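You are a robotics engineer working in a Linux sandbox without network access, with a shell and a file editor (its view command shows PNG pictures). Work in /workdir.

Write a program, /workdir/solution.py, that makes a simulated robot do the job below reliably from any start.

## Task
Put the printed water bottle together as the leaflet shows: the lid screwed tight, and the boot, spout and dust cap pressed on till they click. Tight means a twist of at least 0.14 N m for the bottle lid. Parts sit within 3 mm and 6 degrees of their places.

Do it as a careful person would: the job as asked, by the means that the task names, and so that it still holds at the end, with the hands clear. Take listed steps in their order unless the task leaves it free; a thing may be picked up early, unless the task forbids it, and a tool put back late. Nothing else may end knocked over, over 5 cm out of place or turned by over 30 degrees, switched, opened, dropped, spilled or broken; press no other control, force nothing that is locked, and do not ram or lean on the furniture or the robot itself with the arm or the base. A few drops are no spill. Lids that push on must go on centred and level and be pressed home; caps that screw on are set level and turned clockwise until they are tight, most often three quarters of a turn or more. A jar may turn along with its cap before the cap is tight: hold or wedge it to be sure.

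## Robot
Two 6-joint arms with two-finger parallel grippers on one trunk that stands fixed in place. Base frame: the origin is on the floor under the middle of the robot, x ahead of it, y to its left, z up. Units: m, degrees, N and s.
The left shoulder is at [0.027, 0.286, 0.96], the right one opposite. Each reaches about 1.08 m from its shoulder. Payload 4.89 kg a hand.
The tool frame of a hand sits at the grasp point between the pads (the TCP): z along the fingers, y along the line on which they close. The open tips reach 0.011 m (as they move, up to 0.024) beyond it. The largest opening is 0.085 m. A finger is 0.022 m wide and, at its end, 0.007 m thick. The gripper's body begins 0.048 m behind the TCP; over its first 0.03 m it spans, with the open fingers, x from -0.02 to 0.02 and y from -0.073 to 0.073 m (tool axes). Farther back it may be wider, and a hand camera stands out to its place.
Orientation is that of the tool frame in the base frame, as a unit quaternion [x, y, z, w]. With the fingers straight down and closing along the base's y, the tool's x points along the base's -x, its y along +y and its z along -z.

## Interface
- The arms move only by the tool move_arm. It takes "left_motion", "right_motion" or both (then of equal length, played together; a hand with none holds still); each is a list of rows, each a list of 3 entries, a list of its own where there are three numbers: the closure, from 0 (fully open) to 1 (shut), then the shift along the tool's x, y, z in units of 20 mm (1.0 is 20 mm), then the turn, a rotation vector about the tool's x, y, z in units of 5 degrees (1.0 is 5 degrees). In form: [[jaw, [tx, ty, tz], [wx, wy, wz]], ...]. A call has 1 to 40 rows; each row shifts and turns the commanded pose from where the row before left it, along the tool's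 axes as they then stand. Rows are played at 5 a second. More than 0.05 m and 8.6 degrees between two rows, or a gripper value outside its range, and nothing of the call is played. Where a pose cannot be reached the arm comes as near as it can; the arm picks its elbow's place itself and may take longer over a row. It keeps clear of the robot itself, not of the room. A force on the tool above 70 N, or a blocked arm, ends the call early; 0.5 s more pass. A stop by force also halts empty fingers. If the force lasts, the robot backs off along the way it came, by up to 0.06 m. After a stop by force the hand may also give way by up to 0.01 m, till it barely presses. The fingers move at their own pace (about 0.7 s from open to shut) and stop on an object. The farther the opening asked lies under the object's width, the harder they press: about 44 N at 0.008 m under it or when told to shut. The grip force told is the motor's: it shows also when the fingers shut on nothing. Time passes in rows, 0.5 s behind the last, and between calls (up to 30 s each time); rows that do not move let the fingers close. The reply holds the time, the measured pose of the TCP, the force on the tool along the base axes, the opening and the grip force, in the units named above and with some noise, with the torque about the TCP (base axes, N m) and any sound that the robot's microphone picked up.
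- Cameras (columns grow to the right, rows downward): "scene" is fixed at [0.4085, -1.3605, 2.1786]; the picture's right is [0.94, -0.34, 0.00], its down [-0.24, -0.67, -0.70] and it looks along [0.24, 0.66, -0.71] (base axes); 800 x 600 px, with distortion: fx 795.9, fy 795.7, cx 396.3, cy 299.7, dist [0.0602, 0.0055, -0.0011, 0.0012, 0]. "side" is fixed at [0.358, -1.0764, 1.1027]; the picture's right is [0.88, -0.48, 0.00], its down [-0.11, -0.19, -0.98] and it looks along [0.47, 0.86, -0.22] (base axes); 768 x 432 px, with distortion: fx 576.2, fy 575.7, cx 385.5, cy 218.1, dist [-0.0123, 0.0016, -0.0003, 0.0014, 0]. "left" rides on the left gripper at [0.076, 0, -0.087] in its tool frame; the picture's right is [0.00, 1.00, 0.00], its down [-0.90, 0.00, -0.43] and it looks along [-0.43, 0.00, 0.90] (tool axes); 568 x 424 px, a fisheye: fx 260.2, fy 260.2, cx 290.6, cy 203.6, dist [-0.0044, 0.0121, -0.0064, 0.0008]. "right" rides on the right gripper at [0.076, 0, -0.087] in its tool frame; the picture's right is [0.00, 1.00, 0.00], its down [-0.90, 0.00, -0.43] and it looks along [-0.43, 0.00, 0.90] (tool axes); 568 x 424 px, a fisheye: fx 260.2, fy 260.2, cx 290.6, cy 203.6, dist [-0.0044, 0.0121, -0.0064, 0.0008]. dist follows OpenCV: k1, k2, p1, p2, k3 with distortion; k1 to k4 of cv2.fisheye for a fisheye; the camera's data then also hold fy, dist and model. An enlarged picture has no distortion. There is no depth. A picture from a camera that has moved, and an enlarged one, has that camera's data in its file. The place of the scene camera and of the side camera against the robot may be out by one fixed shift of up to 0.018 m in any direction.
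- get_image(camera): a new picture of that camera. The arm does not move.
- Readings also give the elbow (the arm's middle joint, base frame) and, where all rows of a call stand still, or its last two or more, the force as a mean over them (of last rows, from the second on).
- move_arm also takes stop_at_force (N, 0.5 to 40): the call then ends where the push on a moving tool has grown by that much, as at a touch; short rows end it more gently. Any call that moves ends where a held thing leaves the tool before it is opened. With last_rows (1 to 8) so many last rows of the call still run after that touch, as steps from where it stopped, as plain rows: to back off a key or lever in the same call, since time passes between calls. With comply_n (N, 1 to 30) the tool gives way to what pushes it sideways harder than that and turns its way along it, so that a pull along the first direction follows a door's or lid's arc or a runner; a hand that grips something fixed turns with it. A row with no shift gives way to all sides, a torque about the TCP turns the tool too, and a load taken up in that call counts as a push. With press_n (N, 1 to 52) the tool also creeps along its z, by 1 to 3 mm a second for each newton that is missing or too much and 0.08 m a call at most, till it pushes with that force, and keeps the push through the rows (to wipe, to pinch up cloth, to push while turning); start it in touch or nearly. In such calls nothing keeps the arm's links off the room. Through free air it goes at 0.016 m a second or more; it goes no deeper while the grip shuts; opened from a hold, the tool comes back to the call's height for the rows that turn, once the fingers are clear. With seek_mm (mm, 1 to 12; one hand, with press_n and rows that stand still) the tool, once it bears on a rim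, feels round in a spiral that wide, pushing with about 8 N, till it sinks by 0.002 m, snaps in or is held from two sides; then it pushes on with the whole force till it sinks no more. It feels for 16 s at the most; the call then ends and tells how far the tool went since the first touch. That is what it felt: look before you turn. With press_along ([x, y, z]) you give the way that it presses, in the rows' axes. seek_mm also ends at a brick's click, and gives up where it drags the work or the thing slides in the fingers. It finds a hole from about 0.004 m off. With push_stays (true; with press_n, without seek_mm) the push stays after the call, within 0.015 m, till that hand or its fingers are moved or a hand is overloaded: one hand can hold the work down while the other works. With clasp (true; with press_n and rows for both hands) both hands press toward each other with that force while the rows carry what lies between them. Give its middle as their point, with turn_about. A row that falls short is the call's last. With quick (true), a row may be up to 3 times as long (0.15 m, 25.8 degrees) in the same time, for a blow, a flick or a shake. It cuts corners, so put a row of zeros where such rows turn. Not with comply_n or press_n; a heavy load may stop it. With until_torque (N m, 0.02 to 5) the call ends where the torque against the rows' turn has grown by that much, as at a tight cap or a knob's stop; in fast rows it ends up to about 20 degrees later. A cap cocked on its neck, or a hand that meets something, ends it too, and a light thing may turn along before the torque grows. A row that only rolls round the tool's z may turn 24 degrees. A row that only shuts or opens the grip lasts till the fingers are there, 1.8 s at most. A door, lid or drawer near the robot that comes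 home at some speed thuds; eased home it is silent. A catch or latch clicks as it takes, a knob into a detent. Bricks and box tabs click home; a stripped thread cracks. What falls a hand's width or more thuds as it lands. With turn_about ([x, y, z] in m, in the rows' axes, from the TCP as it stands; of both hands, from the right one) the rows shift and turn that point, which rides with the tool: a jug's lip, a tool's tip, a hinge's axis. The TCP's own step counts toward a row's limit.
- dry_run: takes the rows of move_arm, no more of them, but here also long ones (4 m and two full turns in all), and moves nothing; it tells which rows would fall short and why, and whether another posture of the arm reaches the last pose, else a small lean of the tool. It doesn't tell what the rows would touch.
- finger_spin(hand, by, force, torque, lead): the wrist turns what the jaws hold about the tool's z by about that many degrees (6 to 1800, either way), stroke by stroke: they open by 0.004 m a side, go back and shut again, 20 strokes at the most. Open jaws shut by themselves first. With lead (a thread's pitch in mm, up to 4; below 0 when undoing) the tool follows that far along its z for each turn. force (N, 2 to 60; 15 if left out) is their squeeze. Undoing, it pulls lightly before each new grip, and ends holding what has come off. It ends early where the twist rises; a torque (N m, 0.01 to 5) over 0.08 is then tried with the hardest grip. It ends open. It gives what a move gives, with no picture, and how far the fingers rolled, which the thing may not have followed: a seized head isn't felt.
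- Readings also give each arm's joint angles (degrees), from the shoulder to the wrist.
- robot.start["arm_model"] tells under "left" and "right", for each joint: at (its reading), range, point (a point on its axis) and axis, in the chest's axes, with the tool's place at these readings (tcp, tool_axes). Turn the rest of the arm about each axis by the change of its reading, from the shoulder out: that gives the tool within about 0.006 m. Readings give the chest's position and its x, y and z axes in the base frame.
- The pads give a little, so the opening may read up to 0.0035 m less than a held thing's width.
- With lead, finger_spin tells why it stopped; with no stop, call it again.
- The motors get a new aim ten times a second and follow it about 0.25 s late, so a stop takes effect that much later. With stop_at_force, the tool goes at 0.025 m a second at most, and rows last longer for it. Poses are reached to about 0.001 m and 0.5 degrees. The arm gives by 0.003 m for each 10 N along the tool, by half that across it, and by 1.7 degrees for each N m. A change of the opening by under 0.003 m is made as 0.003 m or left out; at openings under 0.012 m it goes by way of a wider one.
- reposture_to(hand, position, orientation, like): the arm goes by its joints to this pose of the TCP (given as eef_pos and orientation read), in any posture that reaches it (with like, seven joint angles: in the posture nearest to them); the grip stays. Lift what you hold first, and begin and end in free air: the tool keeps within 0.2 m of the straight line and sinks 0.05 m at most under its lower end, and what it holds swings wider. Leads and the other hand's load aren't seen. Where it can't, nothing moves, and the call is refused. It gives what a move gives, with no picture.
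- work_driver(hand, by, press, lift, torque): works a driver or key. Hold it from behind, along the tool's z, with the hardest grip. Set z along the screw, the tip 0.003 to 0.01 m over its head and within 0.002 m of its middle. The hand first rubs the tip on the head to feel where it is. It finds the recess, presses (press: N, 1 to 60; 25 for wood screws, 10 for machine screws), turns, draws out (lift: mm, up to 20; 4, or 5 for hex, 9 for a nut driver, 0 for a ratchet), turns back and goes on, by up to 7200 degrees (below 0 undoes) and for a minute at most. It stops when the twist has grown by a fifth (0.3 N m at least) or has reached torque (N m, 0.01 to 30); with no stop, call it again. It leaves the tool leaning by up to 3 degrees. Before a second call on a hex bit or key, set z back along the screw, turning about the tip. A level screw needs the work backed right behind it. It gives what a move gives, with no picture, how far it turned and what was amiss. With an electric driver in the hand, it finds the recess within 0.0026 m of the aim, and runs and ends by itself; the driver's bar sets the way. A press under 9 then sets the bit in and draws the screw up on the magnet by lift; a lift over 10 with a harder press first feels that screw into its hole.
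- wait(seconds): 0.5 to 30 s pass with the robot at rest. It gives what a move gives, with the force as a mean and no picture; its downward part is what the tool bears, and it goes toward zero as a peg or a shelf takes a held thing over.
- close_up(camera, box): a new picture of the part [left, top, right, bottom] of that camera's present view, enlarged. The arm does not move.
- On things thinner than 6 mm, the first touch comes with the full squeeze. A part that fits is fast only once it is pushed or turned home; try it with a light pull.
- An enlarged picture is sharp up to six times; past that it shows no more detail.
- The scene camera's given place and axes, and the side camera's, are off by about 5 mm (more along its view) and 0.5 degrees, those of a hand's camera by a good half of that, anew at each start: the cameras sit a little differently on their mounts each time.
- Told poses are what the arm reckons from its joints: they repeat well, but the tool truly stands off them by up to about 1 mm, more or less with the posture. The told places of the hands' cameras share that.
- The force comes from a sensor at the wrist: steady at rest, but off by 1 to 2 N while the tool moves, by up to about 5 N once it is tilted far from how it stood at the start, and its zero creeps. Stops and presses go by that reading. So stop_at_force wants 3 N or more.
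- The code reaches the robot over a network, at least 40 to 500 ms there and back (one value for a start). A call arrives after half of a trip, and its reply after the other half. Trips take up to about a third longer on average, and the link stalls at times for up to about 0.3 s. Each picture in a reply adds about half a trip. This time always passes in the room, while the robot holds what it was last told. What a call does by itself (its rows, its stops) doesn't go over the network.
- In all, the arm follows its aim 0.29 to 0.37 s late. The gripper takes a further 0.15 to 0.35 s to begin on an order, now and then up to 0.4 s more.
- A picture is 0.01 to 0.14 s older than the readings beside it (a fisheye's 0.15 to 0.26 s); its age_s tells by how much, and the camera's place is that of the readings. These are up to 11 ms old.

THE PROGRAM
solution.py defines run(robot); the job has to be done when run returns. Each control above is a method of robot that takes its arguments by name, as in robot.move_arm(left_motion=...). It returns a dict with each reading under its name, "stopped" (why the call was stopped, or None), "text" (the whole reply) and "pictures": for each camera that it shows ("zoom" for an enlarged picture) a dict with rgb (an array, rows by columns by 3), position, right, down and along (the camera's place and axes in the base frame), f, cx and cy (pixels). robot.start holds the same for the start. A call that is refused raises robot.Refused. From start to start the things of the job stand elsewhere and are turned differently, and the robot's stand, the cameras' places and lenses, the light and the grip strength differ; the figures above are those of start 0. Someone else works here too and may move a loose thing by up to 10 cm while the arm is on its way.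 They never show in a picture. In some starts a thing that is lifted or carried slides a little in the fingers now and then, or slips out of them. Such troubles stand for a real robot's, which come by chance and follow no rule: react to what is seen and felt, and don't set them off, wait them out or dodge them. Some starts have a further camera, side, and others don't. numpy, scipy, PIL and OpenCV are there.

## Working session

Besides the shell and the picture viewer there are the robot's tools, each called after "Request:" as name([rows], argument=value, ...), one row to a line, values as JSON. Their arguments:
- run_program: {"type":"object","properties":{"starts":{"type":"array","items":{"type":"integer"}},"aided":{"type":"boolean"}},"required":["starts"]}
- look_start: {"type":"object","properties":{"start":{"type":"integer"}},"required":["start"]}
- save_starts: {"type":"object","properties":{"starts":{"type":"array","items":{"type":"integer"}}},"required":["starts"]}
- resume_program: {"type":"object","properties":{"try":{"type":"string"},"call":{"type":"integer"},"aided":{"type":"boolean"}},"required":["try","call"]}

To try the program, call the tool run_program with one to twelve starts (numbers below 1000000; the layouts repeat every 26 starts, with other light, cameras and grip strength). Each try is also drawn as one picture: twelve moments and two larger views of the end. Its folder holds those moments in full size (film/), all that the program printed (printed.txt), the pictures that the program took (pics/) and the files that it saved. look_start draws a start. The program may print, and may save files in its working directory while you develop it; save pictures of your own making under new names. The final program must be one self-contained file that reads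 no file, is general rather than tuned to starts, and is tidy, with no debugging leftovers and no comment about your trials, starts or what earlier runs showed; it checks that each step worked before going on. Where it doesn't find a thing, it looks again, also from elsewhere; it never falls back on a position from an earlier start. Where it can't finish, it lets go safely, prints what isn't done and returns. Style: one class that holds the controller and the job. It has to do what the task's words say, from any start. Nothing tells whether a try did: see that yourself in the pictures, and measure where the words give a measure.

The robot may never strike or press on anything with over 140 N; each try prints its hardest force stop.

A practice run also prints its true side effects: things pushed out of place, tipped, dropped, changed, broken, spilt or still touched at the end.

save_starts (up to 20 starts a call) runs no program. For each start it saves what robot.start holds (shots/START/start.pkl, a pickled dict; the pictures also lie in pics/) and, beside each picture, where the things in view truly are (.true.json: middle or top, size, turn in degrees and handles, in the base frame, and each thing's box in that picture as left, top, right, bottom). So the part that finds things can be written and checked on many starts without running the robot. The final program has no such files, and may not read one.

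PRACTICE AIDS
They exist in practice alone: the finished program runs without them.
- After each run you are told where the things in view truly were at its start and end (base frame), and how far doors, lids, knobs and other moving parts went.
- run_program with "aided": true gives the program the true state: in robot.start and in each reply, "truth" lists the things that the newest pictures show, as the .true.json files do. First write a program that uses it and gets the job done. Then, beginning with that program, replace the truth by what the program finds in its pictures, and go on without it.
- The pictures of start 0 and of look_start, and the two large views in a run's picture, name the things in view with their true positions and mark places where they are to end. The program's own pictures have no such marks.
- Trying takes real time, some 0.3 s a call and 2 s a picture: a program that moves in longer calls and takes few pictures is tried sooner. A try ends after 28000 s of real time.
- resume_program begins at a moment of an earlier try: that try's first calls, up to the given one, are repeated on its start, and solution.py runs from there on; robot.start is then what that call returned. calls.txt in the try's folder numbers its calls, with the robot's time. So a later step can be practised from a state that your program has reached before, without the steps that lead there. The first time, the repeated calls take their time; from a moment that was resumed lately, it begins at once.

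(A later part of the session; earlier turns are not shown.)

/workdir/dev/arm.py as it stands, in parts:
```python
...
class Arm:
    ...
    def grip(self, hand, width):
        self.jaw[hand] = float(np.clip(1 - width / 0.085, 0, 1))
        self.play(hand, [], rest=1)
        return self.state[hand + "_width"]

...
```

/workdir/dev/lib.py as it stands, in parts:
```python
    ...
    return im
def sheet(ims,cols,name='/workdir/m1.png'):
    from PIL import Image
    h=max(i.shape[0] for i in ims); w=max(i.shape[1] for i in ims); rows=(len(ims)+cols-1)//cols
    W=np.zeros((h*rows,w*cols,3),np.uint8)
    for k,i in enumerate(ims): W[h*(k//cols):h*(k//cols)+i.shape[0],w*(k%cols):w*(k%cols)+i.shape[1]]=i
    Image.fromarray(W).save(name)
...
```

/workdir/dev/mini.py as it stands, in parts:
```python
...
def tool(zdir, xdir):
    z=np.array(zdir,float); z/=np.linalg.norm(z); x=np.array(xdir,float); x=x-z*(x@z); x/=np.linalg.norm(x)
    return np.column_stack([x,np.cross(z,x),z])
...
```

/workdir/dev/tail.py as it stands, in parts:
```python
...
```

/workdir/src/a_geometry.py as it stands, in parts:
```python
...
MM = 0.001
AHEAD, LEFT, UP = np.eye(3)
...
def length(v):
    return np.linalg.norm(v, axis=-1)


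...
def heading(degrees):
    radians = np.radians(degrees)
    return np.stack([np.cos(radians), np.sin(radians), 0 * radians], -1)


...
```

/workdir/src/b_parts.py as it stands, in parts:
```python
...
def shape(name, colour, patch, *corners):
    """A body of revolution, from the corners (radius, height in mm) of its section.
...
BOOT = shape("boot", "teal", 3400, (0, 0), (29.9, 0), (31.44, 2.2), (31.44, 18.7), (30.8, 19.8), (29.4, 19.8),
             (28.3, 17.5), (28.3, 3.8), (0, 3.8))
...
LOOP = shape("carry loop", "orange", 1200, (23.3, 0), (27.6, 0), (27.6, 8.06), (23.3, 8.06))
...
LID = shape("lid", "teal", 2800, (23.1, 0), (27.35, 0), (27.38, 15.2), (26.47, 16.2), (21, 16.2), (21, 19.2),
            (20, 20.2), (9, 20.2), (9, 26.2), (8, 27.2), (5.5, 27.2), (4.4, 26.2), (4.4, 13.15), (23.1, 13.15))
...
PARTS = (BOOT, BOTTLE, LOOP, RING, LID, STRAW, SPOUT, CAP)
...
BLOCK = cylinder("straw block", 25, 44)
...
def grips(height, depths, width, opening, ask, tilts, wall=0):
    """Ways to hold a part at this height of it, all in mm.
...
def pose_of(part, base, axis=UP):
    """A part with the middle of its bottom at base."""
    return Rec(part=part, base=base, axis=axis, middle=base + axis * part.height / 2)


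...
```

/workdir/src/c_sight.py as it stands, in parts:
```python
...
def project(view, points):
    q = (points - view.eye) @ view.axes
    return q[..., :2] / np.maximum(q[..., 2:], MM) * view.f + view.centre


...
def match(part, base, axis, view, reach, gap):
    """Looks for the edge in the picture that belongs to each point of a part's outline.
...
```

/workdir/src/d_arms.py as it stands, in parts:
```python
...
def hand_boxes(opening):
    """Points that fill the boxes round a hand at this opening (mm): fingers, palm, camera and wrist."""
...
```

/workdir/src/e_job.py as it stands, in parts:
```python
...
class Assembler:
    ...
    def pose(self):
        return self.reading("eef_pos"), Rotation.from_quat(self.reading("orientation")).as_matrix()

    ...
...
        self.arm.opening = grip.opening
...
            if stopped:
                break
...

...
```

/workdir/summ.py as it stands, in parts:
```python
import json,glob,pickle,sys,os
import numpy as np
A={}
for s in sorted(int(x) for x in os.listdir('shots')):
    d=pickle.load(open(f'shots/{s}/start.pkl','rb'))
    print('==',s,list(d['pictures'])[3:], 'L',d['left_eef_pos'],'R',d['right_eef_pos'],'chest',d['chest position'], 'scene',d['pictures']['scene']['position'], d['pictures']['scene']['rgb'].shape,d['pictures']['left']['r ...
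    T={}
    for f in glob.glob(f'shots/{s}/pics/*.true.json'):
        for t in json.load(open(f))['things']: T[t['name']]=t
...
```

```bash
        again = fit(part, pose.base, pose.axis, [view], (3, 2, 1.5), give=(MM, MM, 0.3 * MM, 0.5))
        if again.share < 0.3 * pose.share:
            raise RuntimeError(f"the {part.name} has been moved")
        place = place + again.middle - pose.middle
        self.line(place, axes, step=0.005, stop_at_force=4)
        if length(self.pose()[0] - place) > 3 * MM:
            self.back_off()
            raise RuntimeError(f"the fingers met something at the {part.name}")
        self.set_jaws(grip.ask)
        if not max(grip.ask + 1.2 * MM, grip.width - 5 * MM) < self.reading("width") < grip.width + 4 * MM:
            self.set_jaws(grip.opening)
            self.back_off()
            raise RuntimeError(f"the fingers missed the {part.name}")
        self.held, self.grip, self.guesses[part.name] = pose_of(part, grip.base, grip.axis), grip, []
        self.line(self.pose()[0] + UP * (STAND_OFF if part is STRAW else 0.03), axes, step=0.012, rest=1)
        self.measure_held()

    def let_go(self, guess):
        """Opens the fingers and draws them away; the part is then expected at the guess."""
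        self.held, self.guesses[guess.part.name] = None, [guess]
        self.set_jaws(self.grip.opening)
        self.back_off()

    def put_down(self):
        part = self.held.part
        plan = self.plan_put(part, self.held, self.grip.opening, self.put_spots(from_tool(self.held, *self.pose())))
        if plan is None:
            place, axes = self.pose()
            place = place + UP * (self.table - lowest(from_tool(self.held, place, axes)))
            plan = None, (place, axes), from_tool(self.held, place, axes)
        _, (place, axes), pose = plan
        self.travel(place + UP * 0.025, axes)
        self.line(place - UP * 0.012, axes, step=0.004, stop_at_force=4)
        self.let_go(pose if angle(pose.axis, UP) > 60 else pose_of(part, flat(pose.base) + UP * self.table))

    # ------------------------------------------------------------ putting together

    def on_stack(self, pose):
        return self.foot is not None and length(flat(pose.middle - self.foot)) < 0.012

    def is_home(self, pose):
        part = pose.part
        if part is BOOT:
            return length(flat(pose.base - self.foot)) < 0.03 and angle(pose.axis, UP) < 8
        top = pose.base + pose.axis * part.height - self.foot - UP * (part.seat + part.height)
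        return (length(flat(top)) < 2.5 * MM and abs(top[2]) < 1.8 * MM and angle(pose.axis, UP) < 5
                and (self.fast or part not in (*CLICKING, LID)))

    def aim(self):
        """Brings the held part over its seat and measures both. Gives the direction in which the fingers close."""
        part, views = self.held.part, []
        top = max(thing.part.seat + thing.part.height for thing in self.stack())
        hover, home = self.foot + UP * (top + (0.025 if part is BOTTLE else 0.014)), self.homeward(self.foot)
        for offset in (0, 60, -60, 120, -120, 180):
            sides = heading(home + offset - 90 + np.array([-35, 35]))
            if all(inverse(self.arm, *tool_pose(self.held, hover, UP, side)) is not None for side in sides):
                break
        for side in sorted(sides, key=lambda side: -side @ self.pose()[1][:, 1]):
            self.travel(*tool_pose(self.held, hover, UP, side))
            views.append(self.snap(self.foot + UP * part.rim, 0.042))
        self.measure_held(views[-1])
        for view in views:
            view.things.append(from_tool(self.held, view.place, view.tool))
        guide = fit(part.on, self.foot + UP * part.on.seat, UP, views, (6, 4, 2.5, 1.5, 1, 1), 1.5 * MM,
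                    give=(0.01, 0.01, 0.5 * MM, 0.05))
        if guide.share < 0.25:
            raise RuntimeError(f"the {part.on.name} isn't where it was")
        self.foot = guide.base - UP * part.on.seat
        return side

    def lower(self, side):
        """Lowers the held part till it touches. Tells whether it has found its way in."""
        part = self.held.part
        place, axes = tool_pose(self.held, self.foot + UP * (part.rim + 3 * MM), UP, side)
        if not self.line(place, axes, step=0.004, rest=1, stop_at_force=4):
            self.settle(place, axes)
            place = self.pose()[0] - UP * (part.rim - part.seat + 6 * MM)
            self.line(place, axes, step=0.005 if part is STRAW else 0.002, stop_at_force=4)
        return from_tool(self.held, *self.pose()).base[2] - self.foot[2] < part.entered

    def press(self):
        """Pushes straight down, ever harder, till something clicks."""
        along = (-UP @ self.pose()[1]).tolist()
        for force in (14, 26, 37, 48):
            self.play([], rest=7, press_n=force, press_along=along)
            if "snap" in str(self.state.get("heard")):
                self.fast = True
                break
        self.play([], rest=4, press_n=2, press_along=along)

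    def seat(self):
        """Sets the held part onto the stack, and presses it on if it is one that clicks."""
        part = self.held.part
        for _ in range(3):
            if self.lower(self.aim()):
                break
            self.line(self.pose()[0] + UP * 0.014, self.pose()[1])
        else:
            raise RuntimeError(f"the {part.name} doesn't go in")
        if part in CLICKING:
            self.press()
        self.let_go(pose_of(part, self.foot + UP * (part.entered - 2 * MM if part is LID else part.seat)))

    def push_home(self, pose):
        """Presses on the top of a part that sits on the stack."""
        self.arm.opening = 0.034 if pose.part is BOTTLE else 0
        place = pose.base + pose.axis * pose.part.height + UP * tip_reach(self.arm.opening)
        axes = down(self.homeward(place))
        self.travel(place + UP * 0.02, axes)
        self.line(place - UP * 0.004, axes, step=0.002, stop_at_force=4)
        self.press()
        self.fast = True
        self.back_off()

    def screw(self, pose):
        """Turns the lid tight, stroke by stroke. Pressing on it keeps the bottle from turning along."""
        grip, base = LID.grips[len(LID.grips) // 2 - 1], pose.base
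        first, last = self.arm.range[5] + np.radians([10, -10])
        joints = inverse(self.arm, base, down(self.homeward(base)))
        side = forward(self.arm, np.append(joints[:5], first))[1][:, 1]
        place, axes = tool_pose(grip, base, UP, side)
        self.arm.opening = grip.opening
        self.travel(place + UP * 0.04, axes)
        for stroke in range(6):
            self.line(place, axes, step=0.005, stop_at_force=4)
            self.settle(place, axes)
            self.set_jaws(grip.ask)
            force = 30 if stroke < 3 else 45
            self.play([], rest=4, press_n=force)
            count = int((last - self.joints()[5]) / np.radians(10))
            stopped = self.play([(STILL, UP * np.radians(10))] * count, press_n=force, until_torque=TWIST)
            self.fast = "torque" in (stopped or "")
            self.play([], rest=4, press_n=2)
            self.set_jaws(grip.opening)
            if stopped:
                break
            turned = self.joints()[5] - first
            self.play([(STILL, -UP * turned / 15)] * 15)
            sunk = min(PITCH * turned / (2 * np.pi), base[2] - self.foot[2] - LID.seat)
            base, place = base - UP * sunk, flat(self.pose()[0]) + UP * (place[2] - sunk)
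        self.guesses[LID.name] = [pose_of(LID, self.foot + UP * LID.seat)]
        self.back_off()

    def work_on(self, pose):
        """Takes a part one step nearer to its seat."""
        part = pose.part
        started = (part is not BOOT and self.on_stack(pose) and angle(pose.axis, UP) < 6
                   and pose.base[2] - self.foot[2] < part.entered + MM)
        if started and part is LID:
            self.screw(pose)
        elif started and part in CLICKING:
            self.push_home(pose)
        else:
            self.pick_up(pose)
            if self.is_final(part, self.grip):
                self.seat()
            else:
                self.put_down()

    def mount(self, part):
        self.fast, self.doubt, trouble = False, 0, None
        for _ in range(12):
            try:
                pose = self.locate(part)
                if self.is_home(pose):
                    del self.guesses[part.name]
                    self.mounted.append(part)
                    if part is BOOT:
                        self.foot = pose.base
                    return
                self.work_on(pose)
            except RuntimeError as error:
                trouble = error
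                print(f"{error}; trying again")
                self.doubt += 0.5
                if self.held:
                    self.put_down()
        raise LookupError(f"the {part.name} doesn't get to its place ({trouble})")

    def take_stock(self):
        """Finds the parts, and notes what stands beside them."""
        self.survey([part for part in PARTS if part not in self.mounted])
        parts = [poses[0] for poses in self.guesses.values() if poses]
        edge = np.max([pose.middle for pose in parts], 0)
        self.fixtures = [pose_of(TOTE, np.array([edge[0], edge[1] + 0.05 + TOTE.radius, self.table])),
                         pose_of(LEAFLET, np.array([edge[0] + 0.1 + LEAFLET.radius, 0, self.table]))]
        self.fixtures += [pose_of(BLOCK, pose.base) for pose in parts if pose.part is STRAW and pose.axis[2] > 0.9]

    def assemble(self):
        self.arm = self.arms[1]
        self.park()
        self.arm = self.arms[0]
        self.take_stock()
        self.table = lowest(self.locate(BOOT))
        self.foot = self.free_spots(BOOT, np.array([0.75, 0, 0]), self.arms)[0]
        self.mount(BOOT)
        self.calibrate()
        self.take_stock()
        for part in PARTS[1:]:
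            self.mount(part)

    def run(self):
        try:
            self.assemble()
            print("The bottle is put together.")
        except (RuntimeError, LookupError, self.robot.Refused) as error:
            print(f"Not done: {', '.join(part.name for part in PARTS if part not in self.mounted)}, because {error}.")
        self.park()


def run(robot):
    Assembler(robot).run()
E
cat > dev/tail.py <<'E'


# ================= development only
import time, pickle, os, traceback
np.set_printoptions(suppress=True,linewidth=200,precision=4)
NAMES=dict(zip(['boot','bottle','carry loop','sealing ring','lid','straw','spout','dust cap'],['bottle boot','printed bottle','carry loop','sealing ring','bottle lid','drinking straw','drinking spout','dust cap']))
LOG=open('log.txt','w'); T0=time.time(); TRUTH={}; N=[0]
def log(*a):
    print('%4d c%d'%(time.time()-T0,N[0]),*a,file=LOG); LOG.flush()
def mm(v): return '('+' '.join('%.1f'%(x/MM) for x in v)+')'
def overlay(view,poses,size=284):
    im=view.image; k=size/max(im.shape[:2])
    im=cv2.resize(np.clip(im*np.where(view.open,1.1,.7)[...,None],0,255).astype(np.uint8),None,fx=k,fy=k,interpolation=cv2.INTER_AREA)
    for q in poses:
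        e=match(q.part,q.base,q.axis,view,1.2*MM,3*MM)
        for p,r,c,o in zip(project(view,e.points),e.rim,e.clear,e.off):
            ok=c>.4 and abs(o)<.6*MM
            cv2.circle(im,tuple(int(x) for x in ((p+.5)*k-.5)*8),8,((0,255,0) if r else (255,255,0)) if ok else (255,0,0),-1,cv2.LINE_AA,3)
    out=np.zeros((size,size,3),np.uint8); out[:im.shape[0],:im.shape[1]]=im[:size,:size]
    return out
def keep(tag,views,pose):
    os.makedirs('ov',exist_ok=True)
    name='ov/%03d_%s_%s'%(N[0],tag,pose.part.name.split()[-1])
    cv2.imwrite(name+'.jpg',np.hstack([overlay(v,[pose]) for v in views])[...,::-1])
    slim=[{k:([(t.part.name,t.base,t.axis) for t in x] if k=='things' else x) for k,x in vars(v).items() if k not in('image','logs','maps','open')} for v in views]
    pickle.dump(dict(views=slim,part=pose.part.name,base=pose.base,axis=pose.axis,truth=TRUTH.get(NAMES[pose.part.name])),open(name+'.pkl','wb'))
def err(pose):
    t=TRUTH.get(NAMES[pose.part.name])
    if not t: return ''
    c=np.array(t['centre'])-(heading(t['yaw'])*.0135 if pose.part is LOOP else 0)
    return 'err%s tilt %.1f/%d'%(mm(pose.middle-c),angle(pose.axis,UP),t['tilt'])
class Spy:
    def __init__(s,r): s.r=r; s.start=r.start; s.Refused=r.Refused
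    def __getattr__(s,n):
        def call(**k):
            N[0]+=1; r=getattr(s.r,n)(**k)
            for t in r.get('truth') or []: TRUTH[t['name']]=t
            if n=='close_up': s.shot=r['pictures']['zoom']
            if n=='move_arm':
                o={a:b for a,b in k.items() if 'motion' not in a and a!='press_along'}; h='left' if 'left_motion' in k else 'right'
                if o or r['stopped'] or r.get('heard'):
                    log('   .',o,mm(r[h+'_eef_pos']),'F',r[h+'_contact_force'],'Tz',r[h+'_ft_torque'][2],'w %.1f'%(r[h+'_width']/MM),(r['stopped'] or '')[:75],r.get('heard') or '')
            return r
        return call
_fit=fit; FITS=[]
def fit(part,base,axis,views,*a,**k):
    p=_fit(part,base,axis,views,*a,**k); p.used=views; FITS.append(p); del FITS[:-3]; return p
_cal=calibration
def calibration(b,v):
    r=_cal(b,v); log('calib',mm(r[0][:3]),np.degrees(r[0][3:]).round(2),mm(r[1]),'share %.2f'%r[2],TRUTH.get('bottle boot',{}).get('centre'))
    keep('calib',[corrected(x,r[0]) for x in v],pose_of(BOOT,r[1])); return r
_print=print
def print(*a,**k):
    if 'file' not in k: log('!!',*a)
    _print(*a,**k)
class Dev(Assembler):
    def snap(s,t,r):
        v=super().snap(t,r); v.call=N[0]; v.white=s.arm.white; v.width=float(s.reading('width')); return v
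    def survey(s,parts):
        super().survey(parts); log('survey')
        for p in parts:
            g=s.guesses[p.name]; log('   ',p.name,['%.2f'%q.share for q in g],g and mm(g[0].middle),g and err(g[0]))
        cv2.imwrite('map%03d.png'%N[0],(s.seen*100+s.boards*150).astype(np.uint8))
    def look(s,g):
        p=super().look(g); q=FITS[-1]; keep('look',q.used,q)
        log('look',g.part.name,s.arm.name,'OK' if p else 'NONE',len(q.used),mm(q.middle),'share %.2f'%q.share,err(q),'vs seat '+mm(q.base-s.foot-UP*q.part.seat) if s.on_stack(q) else ''); return p
    def plan_grip(s,pose):
        t=time.time(); g,side=super().plan_grip(pose); pl,ax=tool_pose(g,pose.base,pose.axis,side); j=inverse(s.arm,pl,ax)
        log('grip tilt',g.tilt,'rank',g.rank,'tool tilt %.0f'%angle(ax[:,2],-UP),'q',np.degrees(j).round(),'gaps',mm(s.gaps(j,hand_points(g.opening),s.things(but=pose.part))),'%.1fs'%(time.time()-t)); return g,side
    def measure_held(s,*v):
        a=FITS[-1]; was=s.held
        if not v: keep('stand',a.used,a); log('stand-off share %.2f'%a.share,err(a))
        super().measure_held(*v); q=max(FITS[-2:],key=lambda p:p.score); keep('held',q.used,q)
        log('held share %.2f'%q.share,'moved',mm(q.middle-was.middle),'axis',(q.axis-s.grip.axis).round(3),'w %.1f'%(s.reading('width')/MM),err(from_tool(q,*s.pose())))
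    def aim(s):
        was=s.foot
        try: return super().aim()
        finally:
            q=FITS[-1]
            if q.part is not (s.held and s.held.part): keep('aim',q.used,q); log('aim share %.2f'%q.share,'moved',mm(s.foot-was),err(q))
    def lower(s,side):
        r=super().lower(side); log('lower',r,mm(from_tool(s.held,*s.pose()).base-s.foot)); return r
    def put_down(s):
        log('put_down'); super().put_down(); log('   at',mm(s.guesses[s.doing.name][0].middle))
    def mount(s,p):
        s.doing=p; log('==',p.name); super().mount(p)
def run(robot):
    d=Dev(Spy(robot))
    try: d.run()
    except Exception: print(traceback.format_exc()[-900:])
    log('end clock',d.state['clock'])
E
cat > build.sh <<'E'
#!/bin/bash
# build.sh [dev]
cd /workdir; cat src/[a-e]_*.py > solution.py
[ "$1" = dev ] && cat dev/tail.py >> solution.py
python3 -m pyflakes solution.py 2>/dev/null; python3 -c "import ast;ast.parse(open('solution.py').read())"; wc -l solution.py
E
chmod +x build.sh; ./build.sh
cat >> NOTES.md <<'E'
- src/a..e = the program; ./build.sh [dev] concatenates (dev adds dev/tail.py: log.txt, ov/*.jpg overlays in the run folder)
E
python3 - <<'E'
import pickle,time
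exec(open('/workdir/solution.py').read())
np.set_printoptions(suppress=True,precision=4)
s=pickle.load(open('/workdir/shots/0/start.pkl','rb'))
a=Assembler(Rec(start=s)); print(a.arm.eye,a.arm.mount,a.arm.size,len(hand_points(.05)))
g=LID.grips[len(LID.grips)//2-1]; print(g)
for g in LID.grips[36:37]: print(g)
print(tool_pose(g,np.zeros(3),UP,heading(90)))
# lean sign
side=heading(90)
for lean in (0,25):
    ax=turn(side*np.radians(np.copysign(lean,-g.axis[0])))@UP; print(lean,angle(tool_pose(g,np.zeros(3),ax,side)[1][:,2],-UP))
E
```

```text
1104 solution.py
[ 0.0756 -0.0004 -0.0866] [[ 0.0005 -0.9031 -0.4295]
 [ 1.      0.001  -0.0009]
 [ 0.0013 -0.4295  0.9031]] (568, 424) 763
namespace(base=array([0.    , 0.    , 0.0242]), axis=array([ 0.,  0., -1.]), tilt=0, rank=0, width=0.055, opening=0.07200000000000001, ask=0.045)
namespace(base=array([-0.0071,  0.    ,  0.0213]), axis=array([ 0.7071,  0.    , -0.7071]), tilt=45, rank=0, width=0.055, opening=0.07200000000000001, ask=0.045)
(array([ 0.01, -0.  ,  0.02]), array([[-0.7071,  0.    , -0.7071],
       [ 0.    ,  1.    ,  0.    ],
       [ 0.7071,  0.    , -0.7071]]))
0 45.0
25 19.999999999999993
```

```bash
cd /workdir; wc -l src/*.py dev/tail.py
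python3 - <<'E'
p='src/e_job.py'; s=open(p).read()
s=s.replace("grip, base = LID.grips[len(LID.grips) // 2 - 1], pose.base","grip, base = next(grip for grip in LID.grips if grip.tilt == 0), pose.base")
open(p,'w').write(s)
E
./build.sh dev
```

```text
   76 src/a_geometry.py
  143 src/b_parts.py
  231 src/c_sight.py
   97 src/d_arms.py
  557 src/e_job.py
   91 dev/tail.py
 1195 total
1195 solution.py
```

Request:
run_program(starts=[26], aided=true)

```text
start 26: the program ran to its end; ended at 433 s after 238 calls; force stops 0; side effects: none; picture: runs/030_start26/film.png
truly, at the start (base frame, m): bottle boot middle [0.86, -0.106, 0.75], turned -6.0 degrees; carry loop middle [0.891, 0.109, 0.76], turned -83.0 degrees; sealing ring middle [0.869, 0.297, 0.758], turned -83.0 degrees; drinking straw middle [0.873, -0.38, 0.815], turned -88.0 degrees; printed bottle middle [0.879, 0.21, 0.81], turned -83.0 degrees; bottle lid middle [0.827, -0.263, 0.758], turned -111.0 degrees; drinking spout middle [0.903, -0.298, 0.763], turned 81.0 degrees; dust cap middle [0.927, -0.537, 0.766], turned -15.0 degrees; bottle parts board middle [0.881, 0.196, 0.748], turned -83.0 degrees; small yellow t-shirt middle [0.747, 0.508, 0.775], its own corners (two of the hem, then the upper outer ends) [[0.669, 0.501, 0.745], [0.741, 0.511, 0.745], [0.798, 0.407, 0.745], [0.693, 0.583, 0.745]], the middle of its top edge [0.832, 0.483, 0.749], 21% lying open; lid parts board middle [0.874, -0.404, 0.764], turned -88.0 degrees; shirt tote middle [0.852, 0.495, 0.77], turned -90.0 degrees; small green t-shirt middle [0.956, 0.502, 0.776], its own corners (two of the hem, then the upper outer ends) [[0.938, 0.494, 0.765], [0.959, 0.488, 0.745], [0.975, 0.562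, 0.745], [0.98, 0.398, 0.752]], the middle of its top edge [1.018, 0.498, 0.745], 20% lying open
truly, at the end (base frame, m): bottle boot middle [0.758, -0.003, 0.75], turned 11.0 degrees; carry loop middle [0.891, 0.109, 0.76], turned -83.0 degrees; sealing ring middle [0.869, 0.297, 0.758], turned -83.0 degrees; drinking straw middle [0.873, -0.38, 0.815], turned -88.0 degrees; printed bottle middle [0.758, -0.003, 0.806], turned -146.0 degrees; bottle lid middle [0.827, -0.263, 0.758], turned -111.0 degrees; drinking spout middle [0.903, -0.298, 0.763], turned 81.0 degrees; dust cap middle [0.927, -0.537, 0.766], turned -15.0 degrees; small yellow t-shirt middle [0.747, 0.508, 0.775], its own corners (two of the hem, then the upper outer ends) [[0.669, 0.501, 0.745], [0.741, 0.511, 0.745], [0.798, 0.407, 0.745], [0.693, 0.583, 0.745]], the middle of its top edge [0.832, 0.483, 0.749], 21% lying open
Not done: bottle, carry loop, sealing ring, lid, straw, spout, dust cap, because the bottle doesn't get to its place (None).
```

```bash
cd /workdir; cut -c1-200 runs/030_start26/log.txt | head -90; ls runs/030_start26/ov | grep jpg | tr '\n' ' '
```

```text
  27 c16 survey
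  27 c16     boot ['0.69'] (858.5 -108.4 746.5) err(-1.5 -2.4 -3.5) tilt 5.4/0
  27 c16     bottle ['0.38', '0.21', '0.17'] (885.1 209.4 808.8) err(6.1 -0.6 -1.2) tilt 10.1/0
  27 c16     carry loop ['0.73'] (890.7 120.7 758.7) err(1.3 -1.7 -1.3) tilt 0.8/0
  27 c16     sealing ring ['0.88', '0.31'] (869.9 296.8 758.6) err(0.9 -0.2 0.6) tilt 0.9/0
  27 c16     lid ['0.66'] (826.4 -264.5 756.2) err(-0.6 -1.5 -1.8) tilt 9.5/10
  27 c16     straw ['0.47'] (871.9 -380.8 813.3) err(-1.1 -0.8 -1.7) tilt 0.4/0
  27 c16     spout ['0.86'] (901.1 -299.6 762.1) err(-1.9 -1.6 -0.9) tilt 1.6/0
  27 c16     dust cap ['0.87'] (924.8 -538.2 764.7) err(-2.2 -1.2 -1.3) tilt 10.4/11
  36 c20 look boot right OK 2 (859.5 -107.6 748.0) share 0.98 err(-0.5 -1.6 -2.0) tilt 0.8/0 
  36 c20 == boot
  42 c24 look boot right OK 2 (859.1 -107.2 747.5) share 0.83 err(-0.9 -1.2 -2.5) tilt 2.4/0 
  42 c24 grip tilt 0 rank 0 tool tilt 0 q [ 14.  64.  46. 110.  90.  -1.] gaps (8.4 73.9) 0.2s
  48 c27    . {'stop_at_force': 4} (851.3 -78.6 770.9) F [0.1, -0.1, 0.3] Tz 0.01 w 28.6  
  51 c29 stand-off share 0.96 err(-0.4 -1.6 -32.1) tilt 0.3/0
  53 c30 held share 0.16 moved (2.8 -0.4 -0.1) axis [0.007 0.079 0.003] w 3.7 err(-2.6 -2.1 -1.0) tilt 4.5/0
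  53 c30 put_down
  59 c32    . {'stop_at_force': 4} (733.1 23.3 771.1) F [-0.2, -0.1, 0.0] Tz 0.01 w 3.1 stopped in row 8 (right hand): the force on the tool changed by as much as  
  62 c34    at (748.0 -2.0 747.5)
  68 c38 look boot right OK 2 (748.2 -2.3 747.4) share 0.73 err(-0.8 -1.3 -2.6) tilt 2.9/0 vs seat (-0.3 -0.2 -0.1)
  88 c50 calib (-1.4 -0.2 -0.6) [-0.33  0.13  0.05] (748.0 -1.4 739.2) share 0.90 [0.749, -0.001, 0.75]
 112 c63 calib (-1.3 -0.4 -2.9) [ 0.11  0.5  -0.04] (748.3 -1.9 741.2) share 0.86 [0.749, -0.001, 0.75]
 139 c78 survey
 139 c78     bottle ['0.52', '0.18'] (878.6 208.5 806.8) err(-0.4 -1.5 -3.2) tilt 0.4/0
 139 c78     carry loop ['0.72'] (889.1 119.7 760.0) err(-0.3 -2.7 0.0) tilt 1.0/0
 139 c78     sealing ring ['0.88', '0.36'] (867.8 295.7 760.9) err(-1.2 -1.3 2.9) tilt 1.4/0
 139 c78     lid ['0.71', '0.66'] (827.3 -262.3 756.2) err(0.3 0.7 -1.8) tilt 9.2/10
 139 c78     straw ['0.66'] (873.5 -379.3 812.6) err(0.5 0.7 -2.4) tilt 0.5/0
 139 c78     spout ['0.95'] (902.7 -297.5 761.5) err(-0.3 0.5 -1.5) tilt 1.1/0
 139 c78     dust cap ['0.87'] (925.4 -536.6 765.3) err(-1.6 0.4 -0.7) tilt 10.0/11
 139 c78 == bottle
 150 c83 look bottle left OK 2 (878.8 208.7 810.7) share 0.71 err(-0.2 -1.3 0.7) tilt 0.2/0 
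 150 c83 grip tilt 0 rank 0 tool tilt 0 q [  5.  56.  46. 102.  90.   5.] gaps (107.0 77.1) 0.1s
 155 c86    . {'stop_at_force': 4} (878.7 209.1 872.4) F [0.3, 0.4, 1.1] Tz -0.03 w 66.3  
 158 c88 stand-off share 0.55 err(-0.1 -1.4 -29.4) tilt 0.3/0
 159 c89 held share 0.71 moved (-0.2 0.0 0.8) axis [ 0.008 -0.004  0.   ] w 44.5 err(-0.4 -1.2 -0.6) tilt 0.4/0
 169 c94 held share 0.79 moved (-0.8 -0.5 0.3) axis [-0.    -0.002  0.   ] w 44.5 err(-0.8 -1.2 -0.4) tilt 0.3/0
 169 c94 aim share 0.96 moved (-0.4 -0.2 -0.8) err(-1.1 -1.1 0.2) tilt 0.0/0
 172 c95    . {'stop_at_force': 4} (748.0 -0.3 888.7) F [0.2, 0.5, -0.6] Tz -0.01 w 44.5  
 182 c100    . {'stop_at_force': 4} (748.4 -0.6 870.2) F [-0.2, -0.3, 0.8] Tz -0.01 w 44.5 stopped in row 12 (left hand): the force on the tool changed by as much as  
 182 c100 lower True (0.8 0.3 4.7)
 185 c101    . {'press_n': 14} (748.7 -0.8 869.9) F [-0.4, 0.3, 12.3] Tz -0.01 w 44.5  
 188 c102    . {'press_n': 26} (748.9 -0.9 866.5) F [-2.9, 0.3, 23.5] Tz -0.03 w 44.5  snap
 190 c103    . {'press_n': 2} (747.9 -0.1 866.7) F [1.7, -0.4, 0.8] Tz -0.02 w 44.5  
 198 c109 look bottle left OK 2 (747.8 -1.8 802.5) share 0.63 err(-1.2 -0.8 -3.5) tilt 0.8/0 vs seat (-1.0 0.5 -3.7)
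 203 c111    . {'stop_at_force': 4} (748.6 -2.7 891.6) F [-1.1, -0.3, 1.4] Tz -0.01 w 34.3 stopped in row 11 (left hand): the force on the tool changed by as much as  
 206 c112    . {'press_n': 14} (748.9 -2.9 891.3) F [-3.2, 1.3, 13.0] Tz 0.0 w 34.7  
 210 c113    . {'press_n': 26} (748.4 -4.3 890.4) F [-3.3, -1.3, 22.4] Tz -0.01 w 32.6  
 214 c114    . {'press_n': 37} (748.2 -5.1 889.9) F [-7.3, -2.3, 36.6] Tz 0.01 w 34.0  
 215 c115    . {'press_n': 48} (748.2 -5.4 879.5) F [-0.5, 0.5, 0.8] Tz -0.01 w 32.3 stopped in row 2 (left hand): the held thing left the tool; the commanded p 
 217 c116    . {'press_n': 2} (748.5 -5.3 878.2) F [-0.6, 0.7, 1.0] Tz -0.02 w 32.3  
 225 c121 look bottle left OK 2 (748.8 -1.5 802.7) share 0.63 err(-0.2 -1.5 -3.3) tilt 0.8/0 vs seat (0.1 0.7 -3.5)
 230 c123    . {'stop_at_force': 4} (749.5 -2.4 891.3) F [-0.2, 0.0, 1.8] Tz 0.02 w 34.0 stopped in row 12 (left hand): the force on the tool changed by as much as  
 233 c124    . {'press_n': 14} (749.6 -2.6 891.2) F [-1.5, 1.1, 13.5] Tz 0.04 w 34.3  
 236 c125    . {'press_n': 26} (750.0 -2.3 891.3) F [-1.5, 0.6, 26.2] Tz -0.02 w 32.0  
 239 c126    . {'press_n': 37} (750.2 -2.3 891.3) F [-3.6, 1.8, 37.0] Tz -0.01 w 32.3  
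 243 c127    . {'press_n': 48} (750.3 -2.7 891.1) F [-5.9, 2.6, 47.4] Tz 0.0 w 32.6  
 246 c128    . {'press_n': 2} (750.0 -2.3 891.5) F [-0.8, 0.1, 0.8] Tz -0.03 w 34.3 stopped in row 4 (left hand): the held thing left the tool; the commanded p 
 253 c133 look bottle left OK 2 (749.2 -2.0 802.6) share 0.64 err(-0.8 -2.0 -3.4) tilt 1.3/0 vs seat (0.0 -0.3 -3.6)
 258 c135    . {'stop_at_force': 4} (750.7 -1.5 891.5) F [-0.4, 0.1, 1.4] Tz 0.01 w 34.3 stopped in row 11 (left hand): the force on the tool changed by as much as  
 261 c136    . {'press_n': 14} (750.9 -1.7 891.4) F [-2.9, 1.0, 13.9] Tz 0.01 w 34.7  
 265 c137    . {'press_n': 26} (751.2 -1.5 891.6) F [-1.4, 2.1, 26.1] Tz 0.0 w 32.0  
 268 c138    . {'press_n': 37} (751.2 -1.4 891.3) F [-3.7, 2.0, 37.0] Tz 0.01 w 32.3  
 271 c139    . {'press_n': 48} (751.4 -1.7 891.2) F [-5.7, 2.5, 47.7] Tz 0.01 w 32.6  
 273 c140    . {'press_n': 2} (750.8 -1.5 891.7) F [1.6, 0.5, 4.8] Tz -0.01 w 31.3  
 274 c141    . {} (750.6 -1.7 943.9) F [-0.4, 0.5, 0.5] Tz -0.02 w 34.0 stopped in row 2 (left hand): the held thing left the tool; the commanded p 
 280 c145 look bottle left OK 2 (749.9 -2.6 803.1) share 0.59 err(-1.1 -1.6 -2.9) tilt 1.2/0 vs seat (0.8 -0.8 -3.1)
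 285 c147    . {'stop_at_force': 4} (751.5 -2.3 891.6) F [-0.3, 0.3, 1.2] Tz -0.02 w 34.0 stopped in row 12 (left hand): the force on the tool changed by as much as  
 288 c148    . {'press_n': 14} (751.6 -2.4 891.5) F [-2.4, 1.3, 13.6] Tz -0.01 w 34.3  
 291 c149    . {'press_n': 26} (751.5 -2.5 891.3) F [-1.6, 1.2, 26.5] Tz -0.01 w 34.7  
 295 c150    . {'press_n': 37} (751.7 -2.5 891.5) F [-3.8, 0.8, 36.9] Tz -0.02 w 33.3  
 298 c151    . {'press_n': 48} (752.0 -2.6 891.5) F [-5.6, 1.2, 47.6] Tz 0.0 w 33.3  
 300 c152    . {'press_n': 2} (751.6 -2.1 892.0) F [0.0, -1.1, 4.3] Tz -0.02 w 31.3  
 301 c153    . {} (751.0 -2.0 943.3) F [0.1, 0.1, 0.1] Tz -0.04 w 34.3 stopped in row 2 (left hand): the held thing left the tool; the commanded p 
 307 c157 look bottle left OK 2 (750.6 -2.5 803.0) share 0.55 err(-0.4 -1.5 -3.0) tilt 0.9/0 vs seat (1.8 -0.6 -3.2)
 311 c159    . {'stop_at_force': 4} (751.1 -2.6 891.6) F [-0.3, 1.0, 1.8] Tz 0.01 w 34.3 stopped in row 11 (left hand): the force on the tool changed by as much as  
 314 c160    . {'press_n': 14} (751.2 -2.7 891.4) F [-2.2, 2.0, 13.9] Tz 0.01 w 34.7  
 318 c161    . {'press_n': 26} (751.6 -2.8 891.6) F [-2.8, 0.1, 26.0] Tz -0.01 w 32.3  
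 321 c162    . {'press_n': 37} (751.9 -2.9 891.5) F [-4.3, 1.1, 36.8] Tz -0.01 w 32.3  
 324 c163    . {'press_n': 48} (752.0 -3.4 891.3) F [-6.8, 3.0, 49.3] Tz 0.02 w 33.3  
 327 c164    . {'press_n': 2} (751.9 -2.9 891.8) F [0.6, -0.3, 4.6] Tz -0.01 w 31.3  
 327 c165    . {} (750.6 -2.5 943.6) F [-0.6, 0.6, 0.5] Tz 0.0 w 34.0 stopped in row 2 (left hand): the held thing left the tool; the commanded p 
 333 c169 look bottle left OK 2 (751.5 -2.8 802.8) share 0.54 err(-0.5 -1.8 -3.2) tilt 0.8/0 vs seat (2.7 -1.0 -3.4)
 338 c171    . {'stop_at_force': 4} (752.8 -3.0 891.6) F [-0.1, 1.0, 1.0] Tz -0.01 w 33.7 stopped in row 12 (left hand): the force on the tool changed by as much as  
 340 c172    . {'press_n': 14} (752.8 -3.2 891.4) F [-3.0, 2.4, 15.1] Tz 0.0 w 34.0  
 343 c173    . {'press_n': 26} (752.9 -3.2 891.3) F [-2.5, 1.6, 25.7] Tz 0.0 w 34.3  
 346 c174    . {'press_n': 37} (753.2 -3.3 891.5) F [-4.0, 2.3, 37.1] Tz -0.02 w 32.6  
 350 c175    . {'press_n': 48} (753.6 -3.1 891.3) F [-6.4, 2.3, 46.6] Tz 0.01 w 32.6  
 352 c176    . {'press_n': 2} (753.3 -3.0 891.7) F [1.1, 0.5, 4.1] Tz -0.03 w 31.3  
 353 c177    . {} (752.1 -2.0 943.0) F [0.1, 0.4, 0.2] Tz -0.02 w 34.0 stopped in row 2 (left hand): the held thing left the tool; the commanded p 
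020_look_boot.jpg 024_look_boot.jpg 029_stand_boot.jpg 030_held_boot.jpg 038_look_boot.jpg 050_calib_boot.jpg 063_calib_boot.jpg 083_look_bottle.jpg 088_stand_bottle.jpg 089_held_bottle.jpg 094_aim_boot.jpg 094_held_bottle.jpg 109_look_bottle.jpg 121_look_bottle.jpg 133_look_bottle.jpg 145_look_bottle.jpg 157_look_bottle.jpg 169_look_bottle.jpg 181_look_bottle.jpg 193_look_bottle.jpg 205_look_bottle.jpg 217_look_bottle.jpg 229_look_bottle.jpg 
```

```bash
cd /workdir; cat > dev/ov.py <<'E'
import sys,glob,cv2,numpy as np
# ov.py run cols pattern... : tiles of overlays
run=glob.glob(f'/workdir/runs/{sys.argv[1]}*')[0]; cols=int(sys.argv[2]); tiles=[]
for pat in sys.argv[3:]:
    for f in sorted(glob.glob(f'{run}/ov/{pat}*.jpg')):
        im=cv2.imread(f); h=im.shape[0]
        for k in range(im.shape[1]//h):
            t=im[:,k*h:(k+1)*h].copy(); cv2.putText(t,f.split('/')[-1][:-4],(3,12),0,.4,(0,0,255),1,cv2.LINE_AA); tiles.append(t)
tiles+=[tiles[0]*0]*(-len(tiles)%cols)
cv2.imwrite('/workdir/m1.png',np.vstack([np.hstack(tiles[i:i+cols]) for i in range(0,len(tiles),cols)]))
E
python3 dev/ov.py 030 4 038 030 083 088 089 094 109
```

```text
(no output)
```

View /workdir/m1.png

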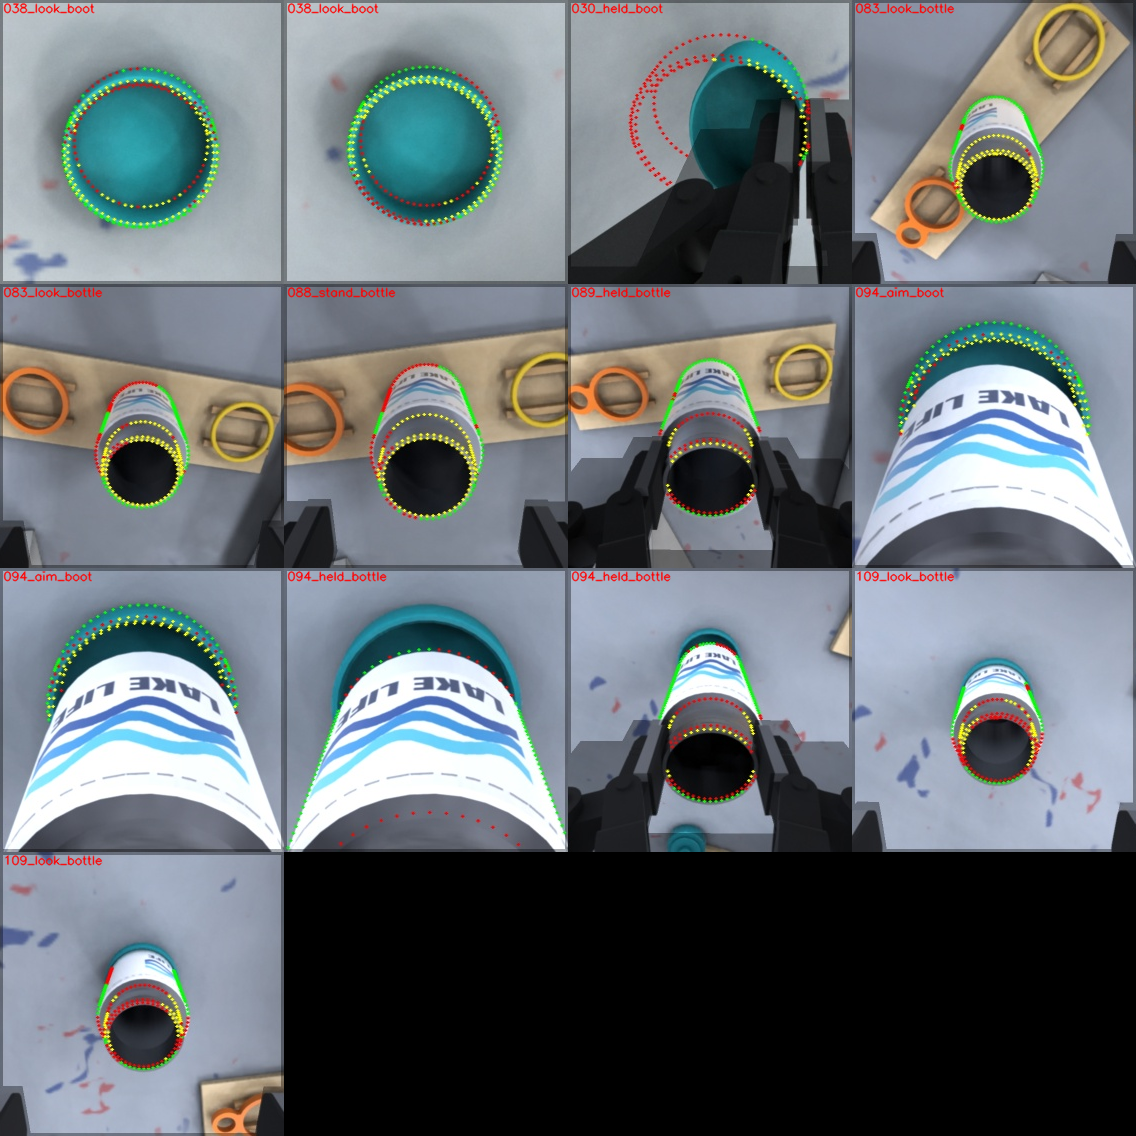

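```bash
cd /workdir; ls runs/030_start26/pics | head -8; ls runs/030_start26/pics | wc -l
cat > dev/off.py <<'E'
import numpy as np, pickle, glob, time, os, sys
from PIL import Image
np.set_printoptions(suppress=True,linewidth=200,precision=3)
for f in sorted(glob.glob('/workdir/src/[a-e]_*.py')): exec(compile(open(f).read(),f,'exec'))
_t=open('/workdir/dev/tail.py').read(); exec(_t[_t.index('def mm('):_t.index('def keep(')])
BY={p.name:p for p in (*PARTS,BLOCK)}
def load(f):
    d=pickle.load(open(f,'rb')); run=f.split('/ov/')[0]; V=[]
    for v in d['views']:
        v=Rec(**v); rgb=np.array(Image.open(glob.glob('%s/pics/%03d_*.png'%(run,v.call))[0]).convert('RGB'))
        v.image=cv2.GaussianBlur(rgb.astype(np.float32),(0,0),.9); v.logs=np.log(v.image/v.white+.04); v.maps={}
        v.things=[pose_of(BY[n],b,a) for n,b,a in v.things]
        mask=np.pad(np.ones(np.subtract(rgb.shape[:2],12),np.uint8),6); tool='_held_' in f
        for pts in hand_boxes(round(v.width/MM))[:7]:
            cv2.fillConvexPoly(mask,cv2.convexHull(np.clip(project(v,pts if tool else v.place+pts@v.tool.T),-9999,9999).astype(np.int32)),0)
        v.open=mask>0; V.append(v)
    p=pose_of(BY[d['part']],d['base'],d['axis']); t=d['truth']
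    p.true=t and np.array(t['centre'])-(heading(t['yaw'])*.0135 if p.part is LOOP else 0); p.tilt=t and t['tilt']
    return p,V
def files(run,pat): return sorted(glob.glob(f'/workdir/runs/{run}*/ov/{pat}.pkl'))
def sheet(ims,cols,name='/workdir/m1.png'):
    ims=list(ims); ims+=[ims[0]*0]*(-len(ims)%cols)
    Image.fromarray(np.vstack([np.hstack(ims[i:i+cols]) for i in range(0,len(ims),cols)])).save(name)
E
cat > dev/t1.py <<'E'
from off import *
ims=[]
for f in files('030','*calib*'):
    p,V=load(f); print(f,p.base)
    for v in V:
        e=match(BOOT,p.base,UP,v,1*MM,1.5*MM); k=(e.clear>.5)&e.rim
        # residual shift of the whole outline, in the picture plane, and its size
        A=np.column_stack([e.across@v.axes[:,:2],np.ones(len(e.off))])[k]
        x=np.linalg.lstsq(A,e.off[k],rcond=None)[0]; print(k.sum(),mm(x),'rms %.2f'%(np.std(e.off[k]-A@x)/MM),'dist %.0f'%(length(v.eye-p.base)/MM), v.centre,v.f)
    ims+=[overlay(v,[p]) for v in V[:4]]
sheet(ims,4)
E
cd dev; python3 t1.py
```

```text
000_left.json
000_left.png
000_right.json
000_right.png
000_scene.json
000_scene.png
000_side.json
000_side.png
134Traceback (most recent call last):
  File "/workdir/dev/t1.py", line 4, in <module>
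    p,V=load(f); print(f,p.base)
        ~~~~^^^
  File "/workdir/dev/off.py", line 10, in load
    v=Rec(**v); rgb=np.array(Image.open(glob.glob('%s/pics/%03d_*.png'%(run,v.call))[0]).convert('RGB'))
                                        ~~~~~~~~~~~~~~~~~~~~~~~~~~~~~~~~~~~~~~~~~~~~^^^
IndexError: list index out of range
```

```bash
cd /workdir; ls runs/030_start26/pics | tr '\n' ' ' | cut -c1-1500; python3 -c "
import pickle
d=pickle.load(open('runs/030_start26/ov/050_calib_boot.pkl','rb')); print([v['call'] for v in d['views']])"
```

```text
000_left.json 000_left.png 000_right.json 000_right.png 000_scene.json 000_scene.png 000_side.json 000_side.png 004_zoom.json 004_zoom.png 006_zoom.json 006_zoom.png 008_zoom.json 008_zoom.png 012_zoom.json 012_zoom.png 015_zoom.json 015_zoom.png 017_zoom.json 017_zoom.png 019_zoom.json 019_zoom.png 022_zoom.json 022_zoom.png 024_zoom.json 024_zoom.png 027_zoom.json 027_zoom.png 029_zoom.json 029_zoom.png 032_zoom.json 032_zoom.png 037_zoom.json 037_zoom.png 044_zoom.json 044_zoom.png 047_zoom.json 047_zoom.png 049_zoom.json 049_zoom.png 052_zoom.json 052_zoom.png 054_zoom.json 054_zoom.png 057_zoom.json 057_zoom.png 059_zoom.json 059_zoom.png 062_zoom.json 062_zoom.png 067_zoom.json 067_zoom.png 069_zoom.json 069_zoom.png 072_zoom.json 072_zoom.png 074_zoom.json 074_zoom.png 077_zoom.json 077_zoom.png 079_zoom.json 079_zoom.png 082_zoom.json 082_zoom.png 084_zoom.json 084_zoom.png 086_zoom.json 086_zoom.png 090_zoom.json 090_zoom.png 093_zoom.json 093_zoom.png 095_zoom.json 095_zoom.png 097_zoom.json 097_zoom.png 101_zoom.json 101_zoom.png 103_zoom.json 103_zoom.png 106_zoom.json 106_zoom.png 110_zoom.json 110_zoom.png 113_zoom.json 113_zoom.png 115_zoom.json 115_zoom.png 116_zoom.json 116_zoom.png 131_zoom.json 131_zoom.png 133_zoom.json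 133_zoom.png 145_zoom.json 145_zoom.png 147_zoom.json 147_zoom.png 159_zoom.json 159_zoom.png 161_zoom.json 161_zoom.png 173_zoom.json 173_zoom.png 175_zoom.json 175_zoom.png 186_zoom.json 186_zoom.png 188_zoom.json 188_zoom.png 200_zoom.js
[40, 42, 44, 46, 48, 50]
```

```bash
cd /workdir; python3 - <<'E'
p='dev/off.py'; s=open(p).read()
s=s.replace("""rgb=np.array(Image.open(glob.glob('%s/pics/%03d_*.png'%(run,v.call))[0]).convert('RGB'))""","""rgb=np.array(Image.open(picture(run,v,'_held_' in f)).convert('RGB'))""")
s=s.replace("def load(f):","""import json
@lru_cache(None)
def shots(run): return [(f[:-4]+'png',json.load(open(f))) for f in sorted(glob.glob(run+'/pics/*_zoom.json'))]
def picture(run,v,tool):
    if hasattr(v,'nth'): return shots(run)[v.nth][0]
    eye=v.place+v.tool@v.eye if tool else v.eye; ax=v.tool@v.axes if tool else v.axes
    return min(shots(run),key=lambda s:length(np.array(s[1]['position'])-eye)+length(np.array(s[1]['along'])-ax[:,2])+abs(s[1]['f']-v.f))[0]
def load(f):""")
open(p,'w').write(s)
p='dev/tail.py'; s=open(p).read()
s=s.replace("v.call=N[0];","v.call=N[0]; v.nth=s.nth=getattr(s,'nth',-1)+1;")
open(p,'w').write(s)
E
cat runs/030_start26/pics/052_zoom.json; echo; cd dev; python3 t1.py
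```

```text
{"position": [0.766, -0.092, 0.9043], "right": [-0.9792, -0.2032, -0.0001], "down": [-0.1836, 0.8844, 0.4291], "along": [-0.0872, 0.4201, -0.9032], "f": 991.5, "cx": 284.3, "cy": 187.1, "age_s": 0.165}
/workdir/runs/030_start26/ov/050_calib_boot.pkl [ 0.748 -0.001  0.739]
184 (-0.0 0.1 0.0) rms 0.07 dist 215 [281.8 267.4] 1164.0
176 (0.0 -0.0 0.0) rms 0.06 dist 189 [284.3 187.1] 991.5
177 (0.0 0.0 -0.0) rms 0.14 dist 197 [282.  233.5] 1044.9
170 (-0.0 0.0 -0.0) rms 0.07 dist 198 [286.5 201.9] 1055.5
178 (0.1 0.0 -0.0) rms 0.06 dist 188 [284.4 193.1] 993.2
184 (-0.0 -0.1 -0.0) rms 0.06 dist 214 [281.8 269.7] 1164.0
/workdir/runs/030_start26/ov/063_calib_boot.pkl [ 0.748 -0.002  0.741]
185 (-0.1 0.1 0.0) rms 0.07 dist 217 [274.5 264.9] 1174.7
177 (-0.1 0.1 -0.0) rms 0.08 dist 190 [282.1 187.8] 983.8
150 (0.1 -0.1 -0.1) rms 0.11 dist 199 [277.6 235.8] 1045.9
171 (-0.0 -0.3 -0.1) rms 0.09 dist 201 [279.6 199.4] 1063.4
178 (0.0 0.0 0.0) rms 0.07 dist 190 [277.8 190.5] 1000.2
185 (0.1 0.1 -0.0) rms 0.10 dist 217 [277.2 265. ] 1164.0
```

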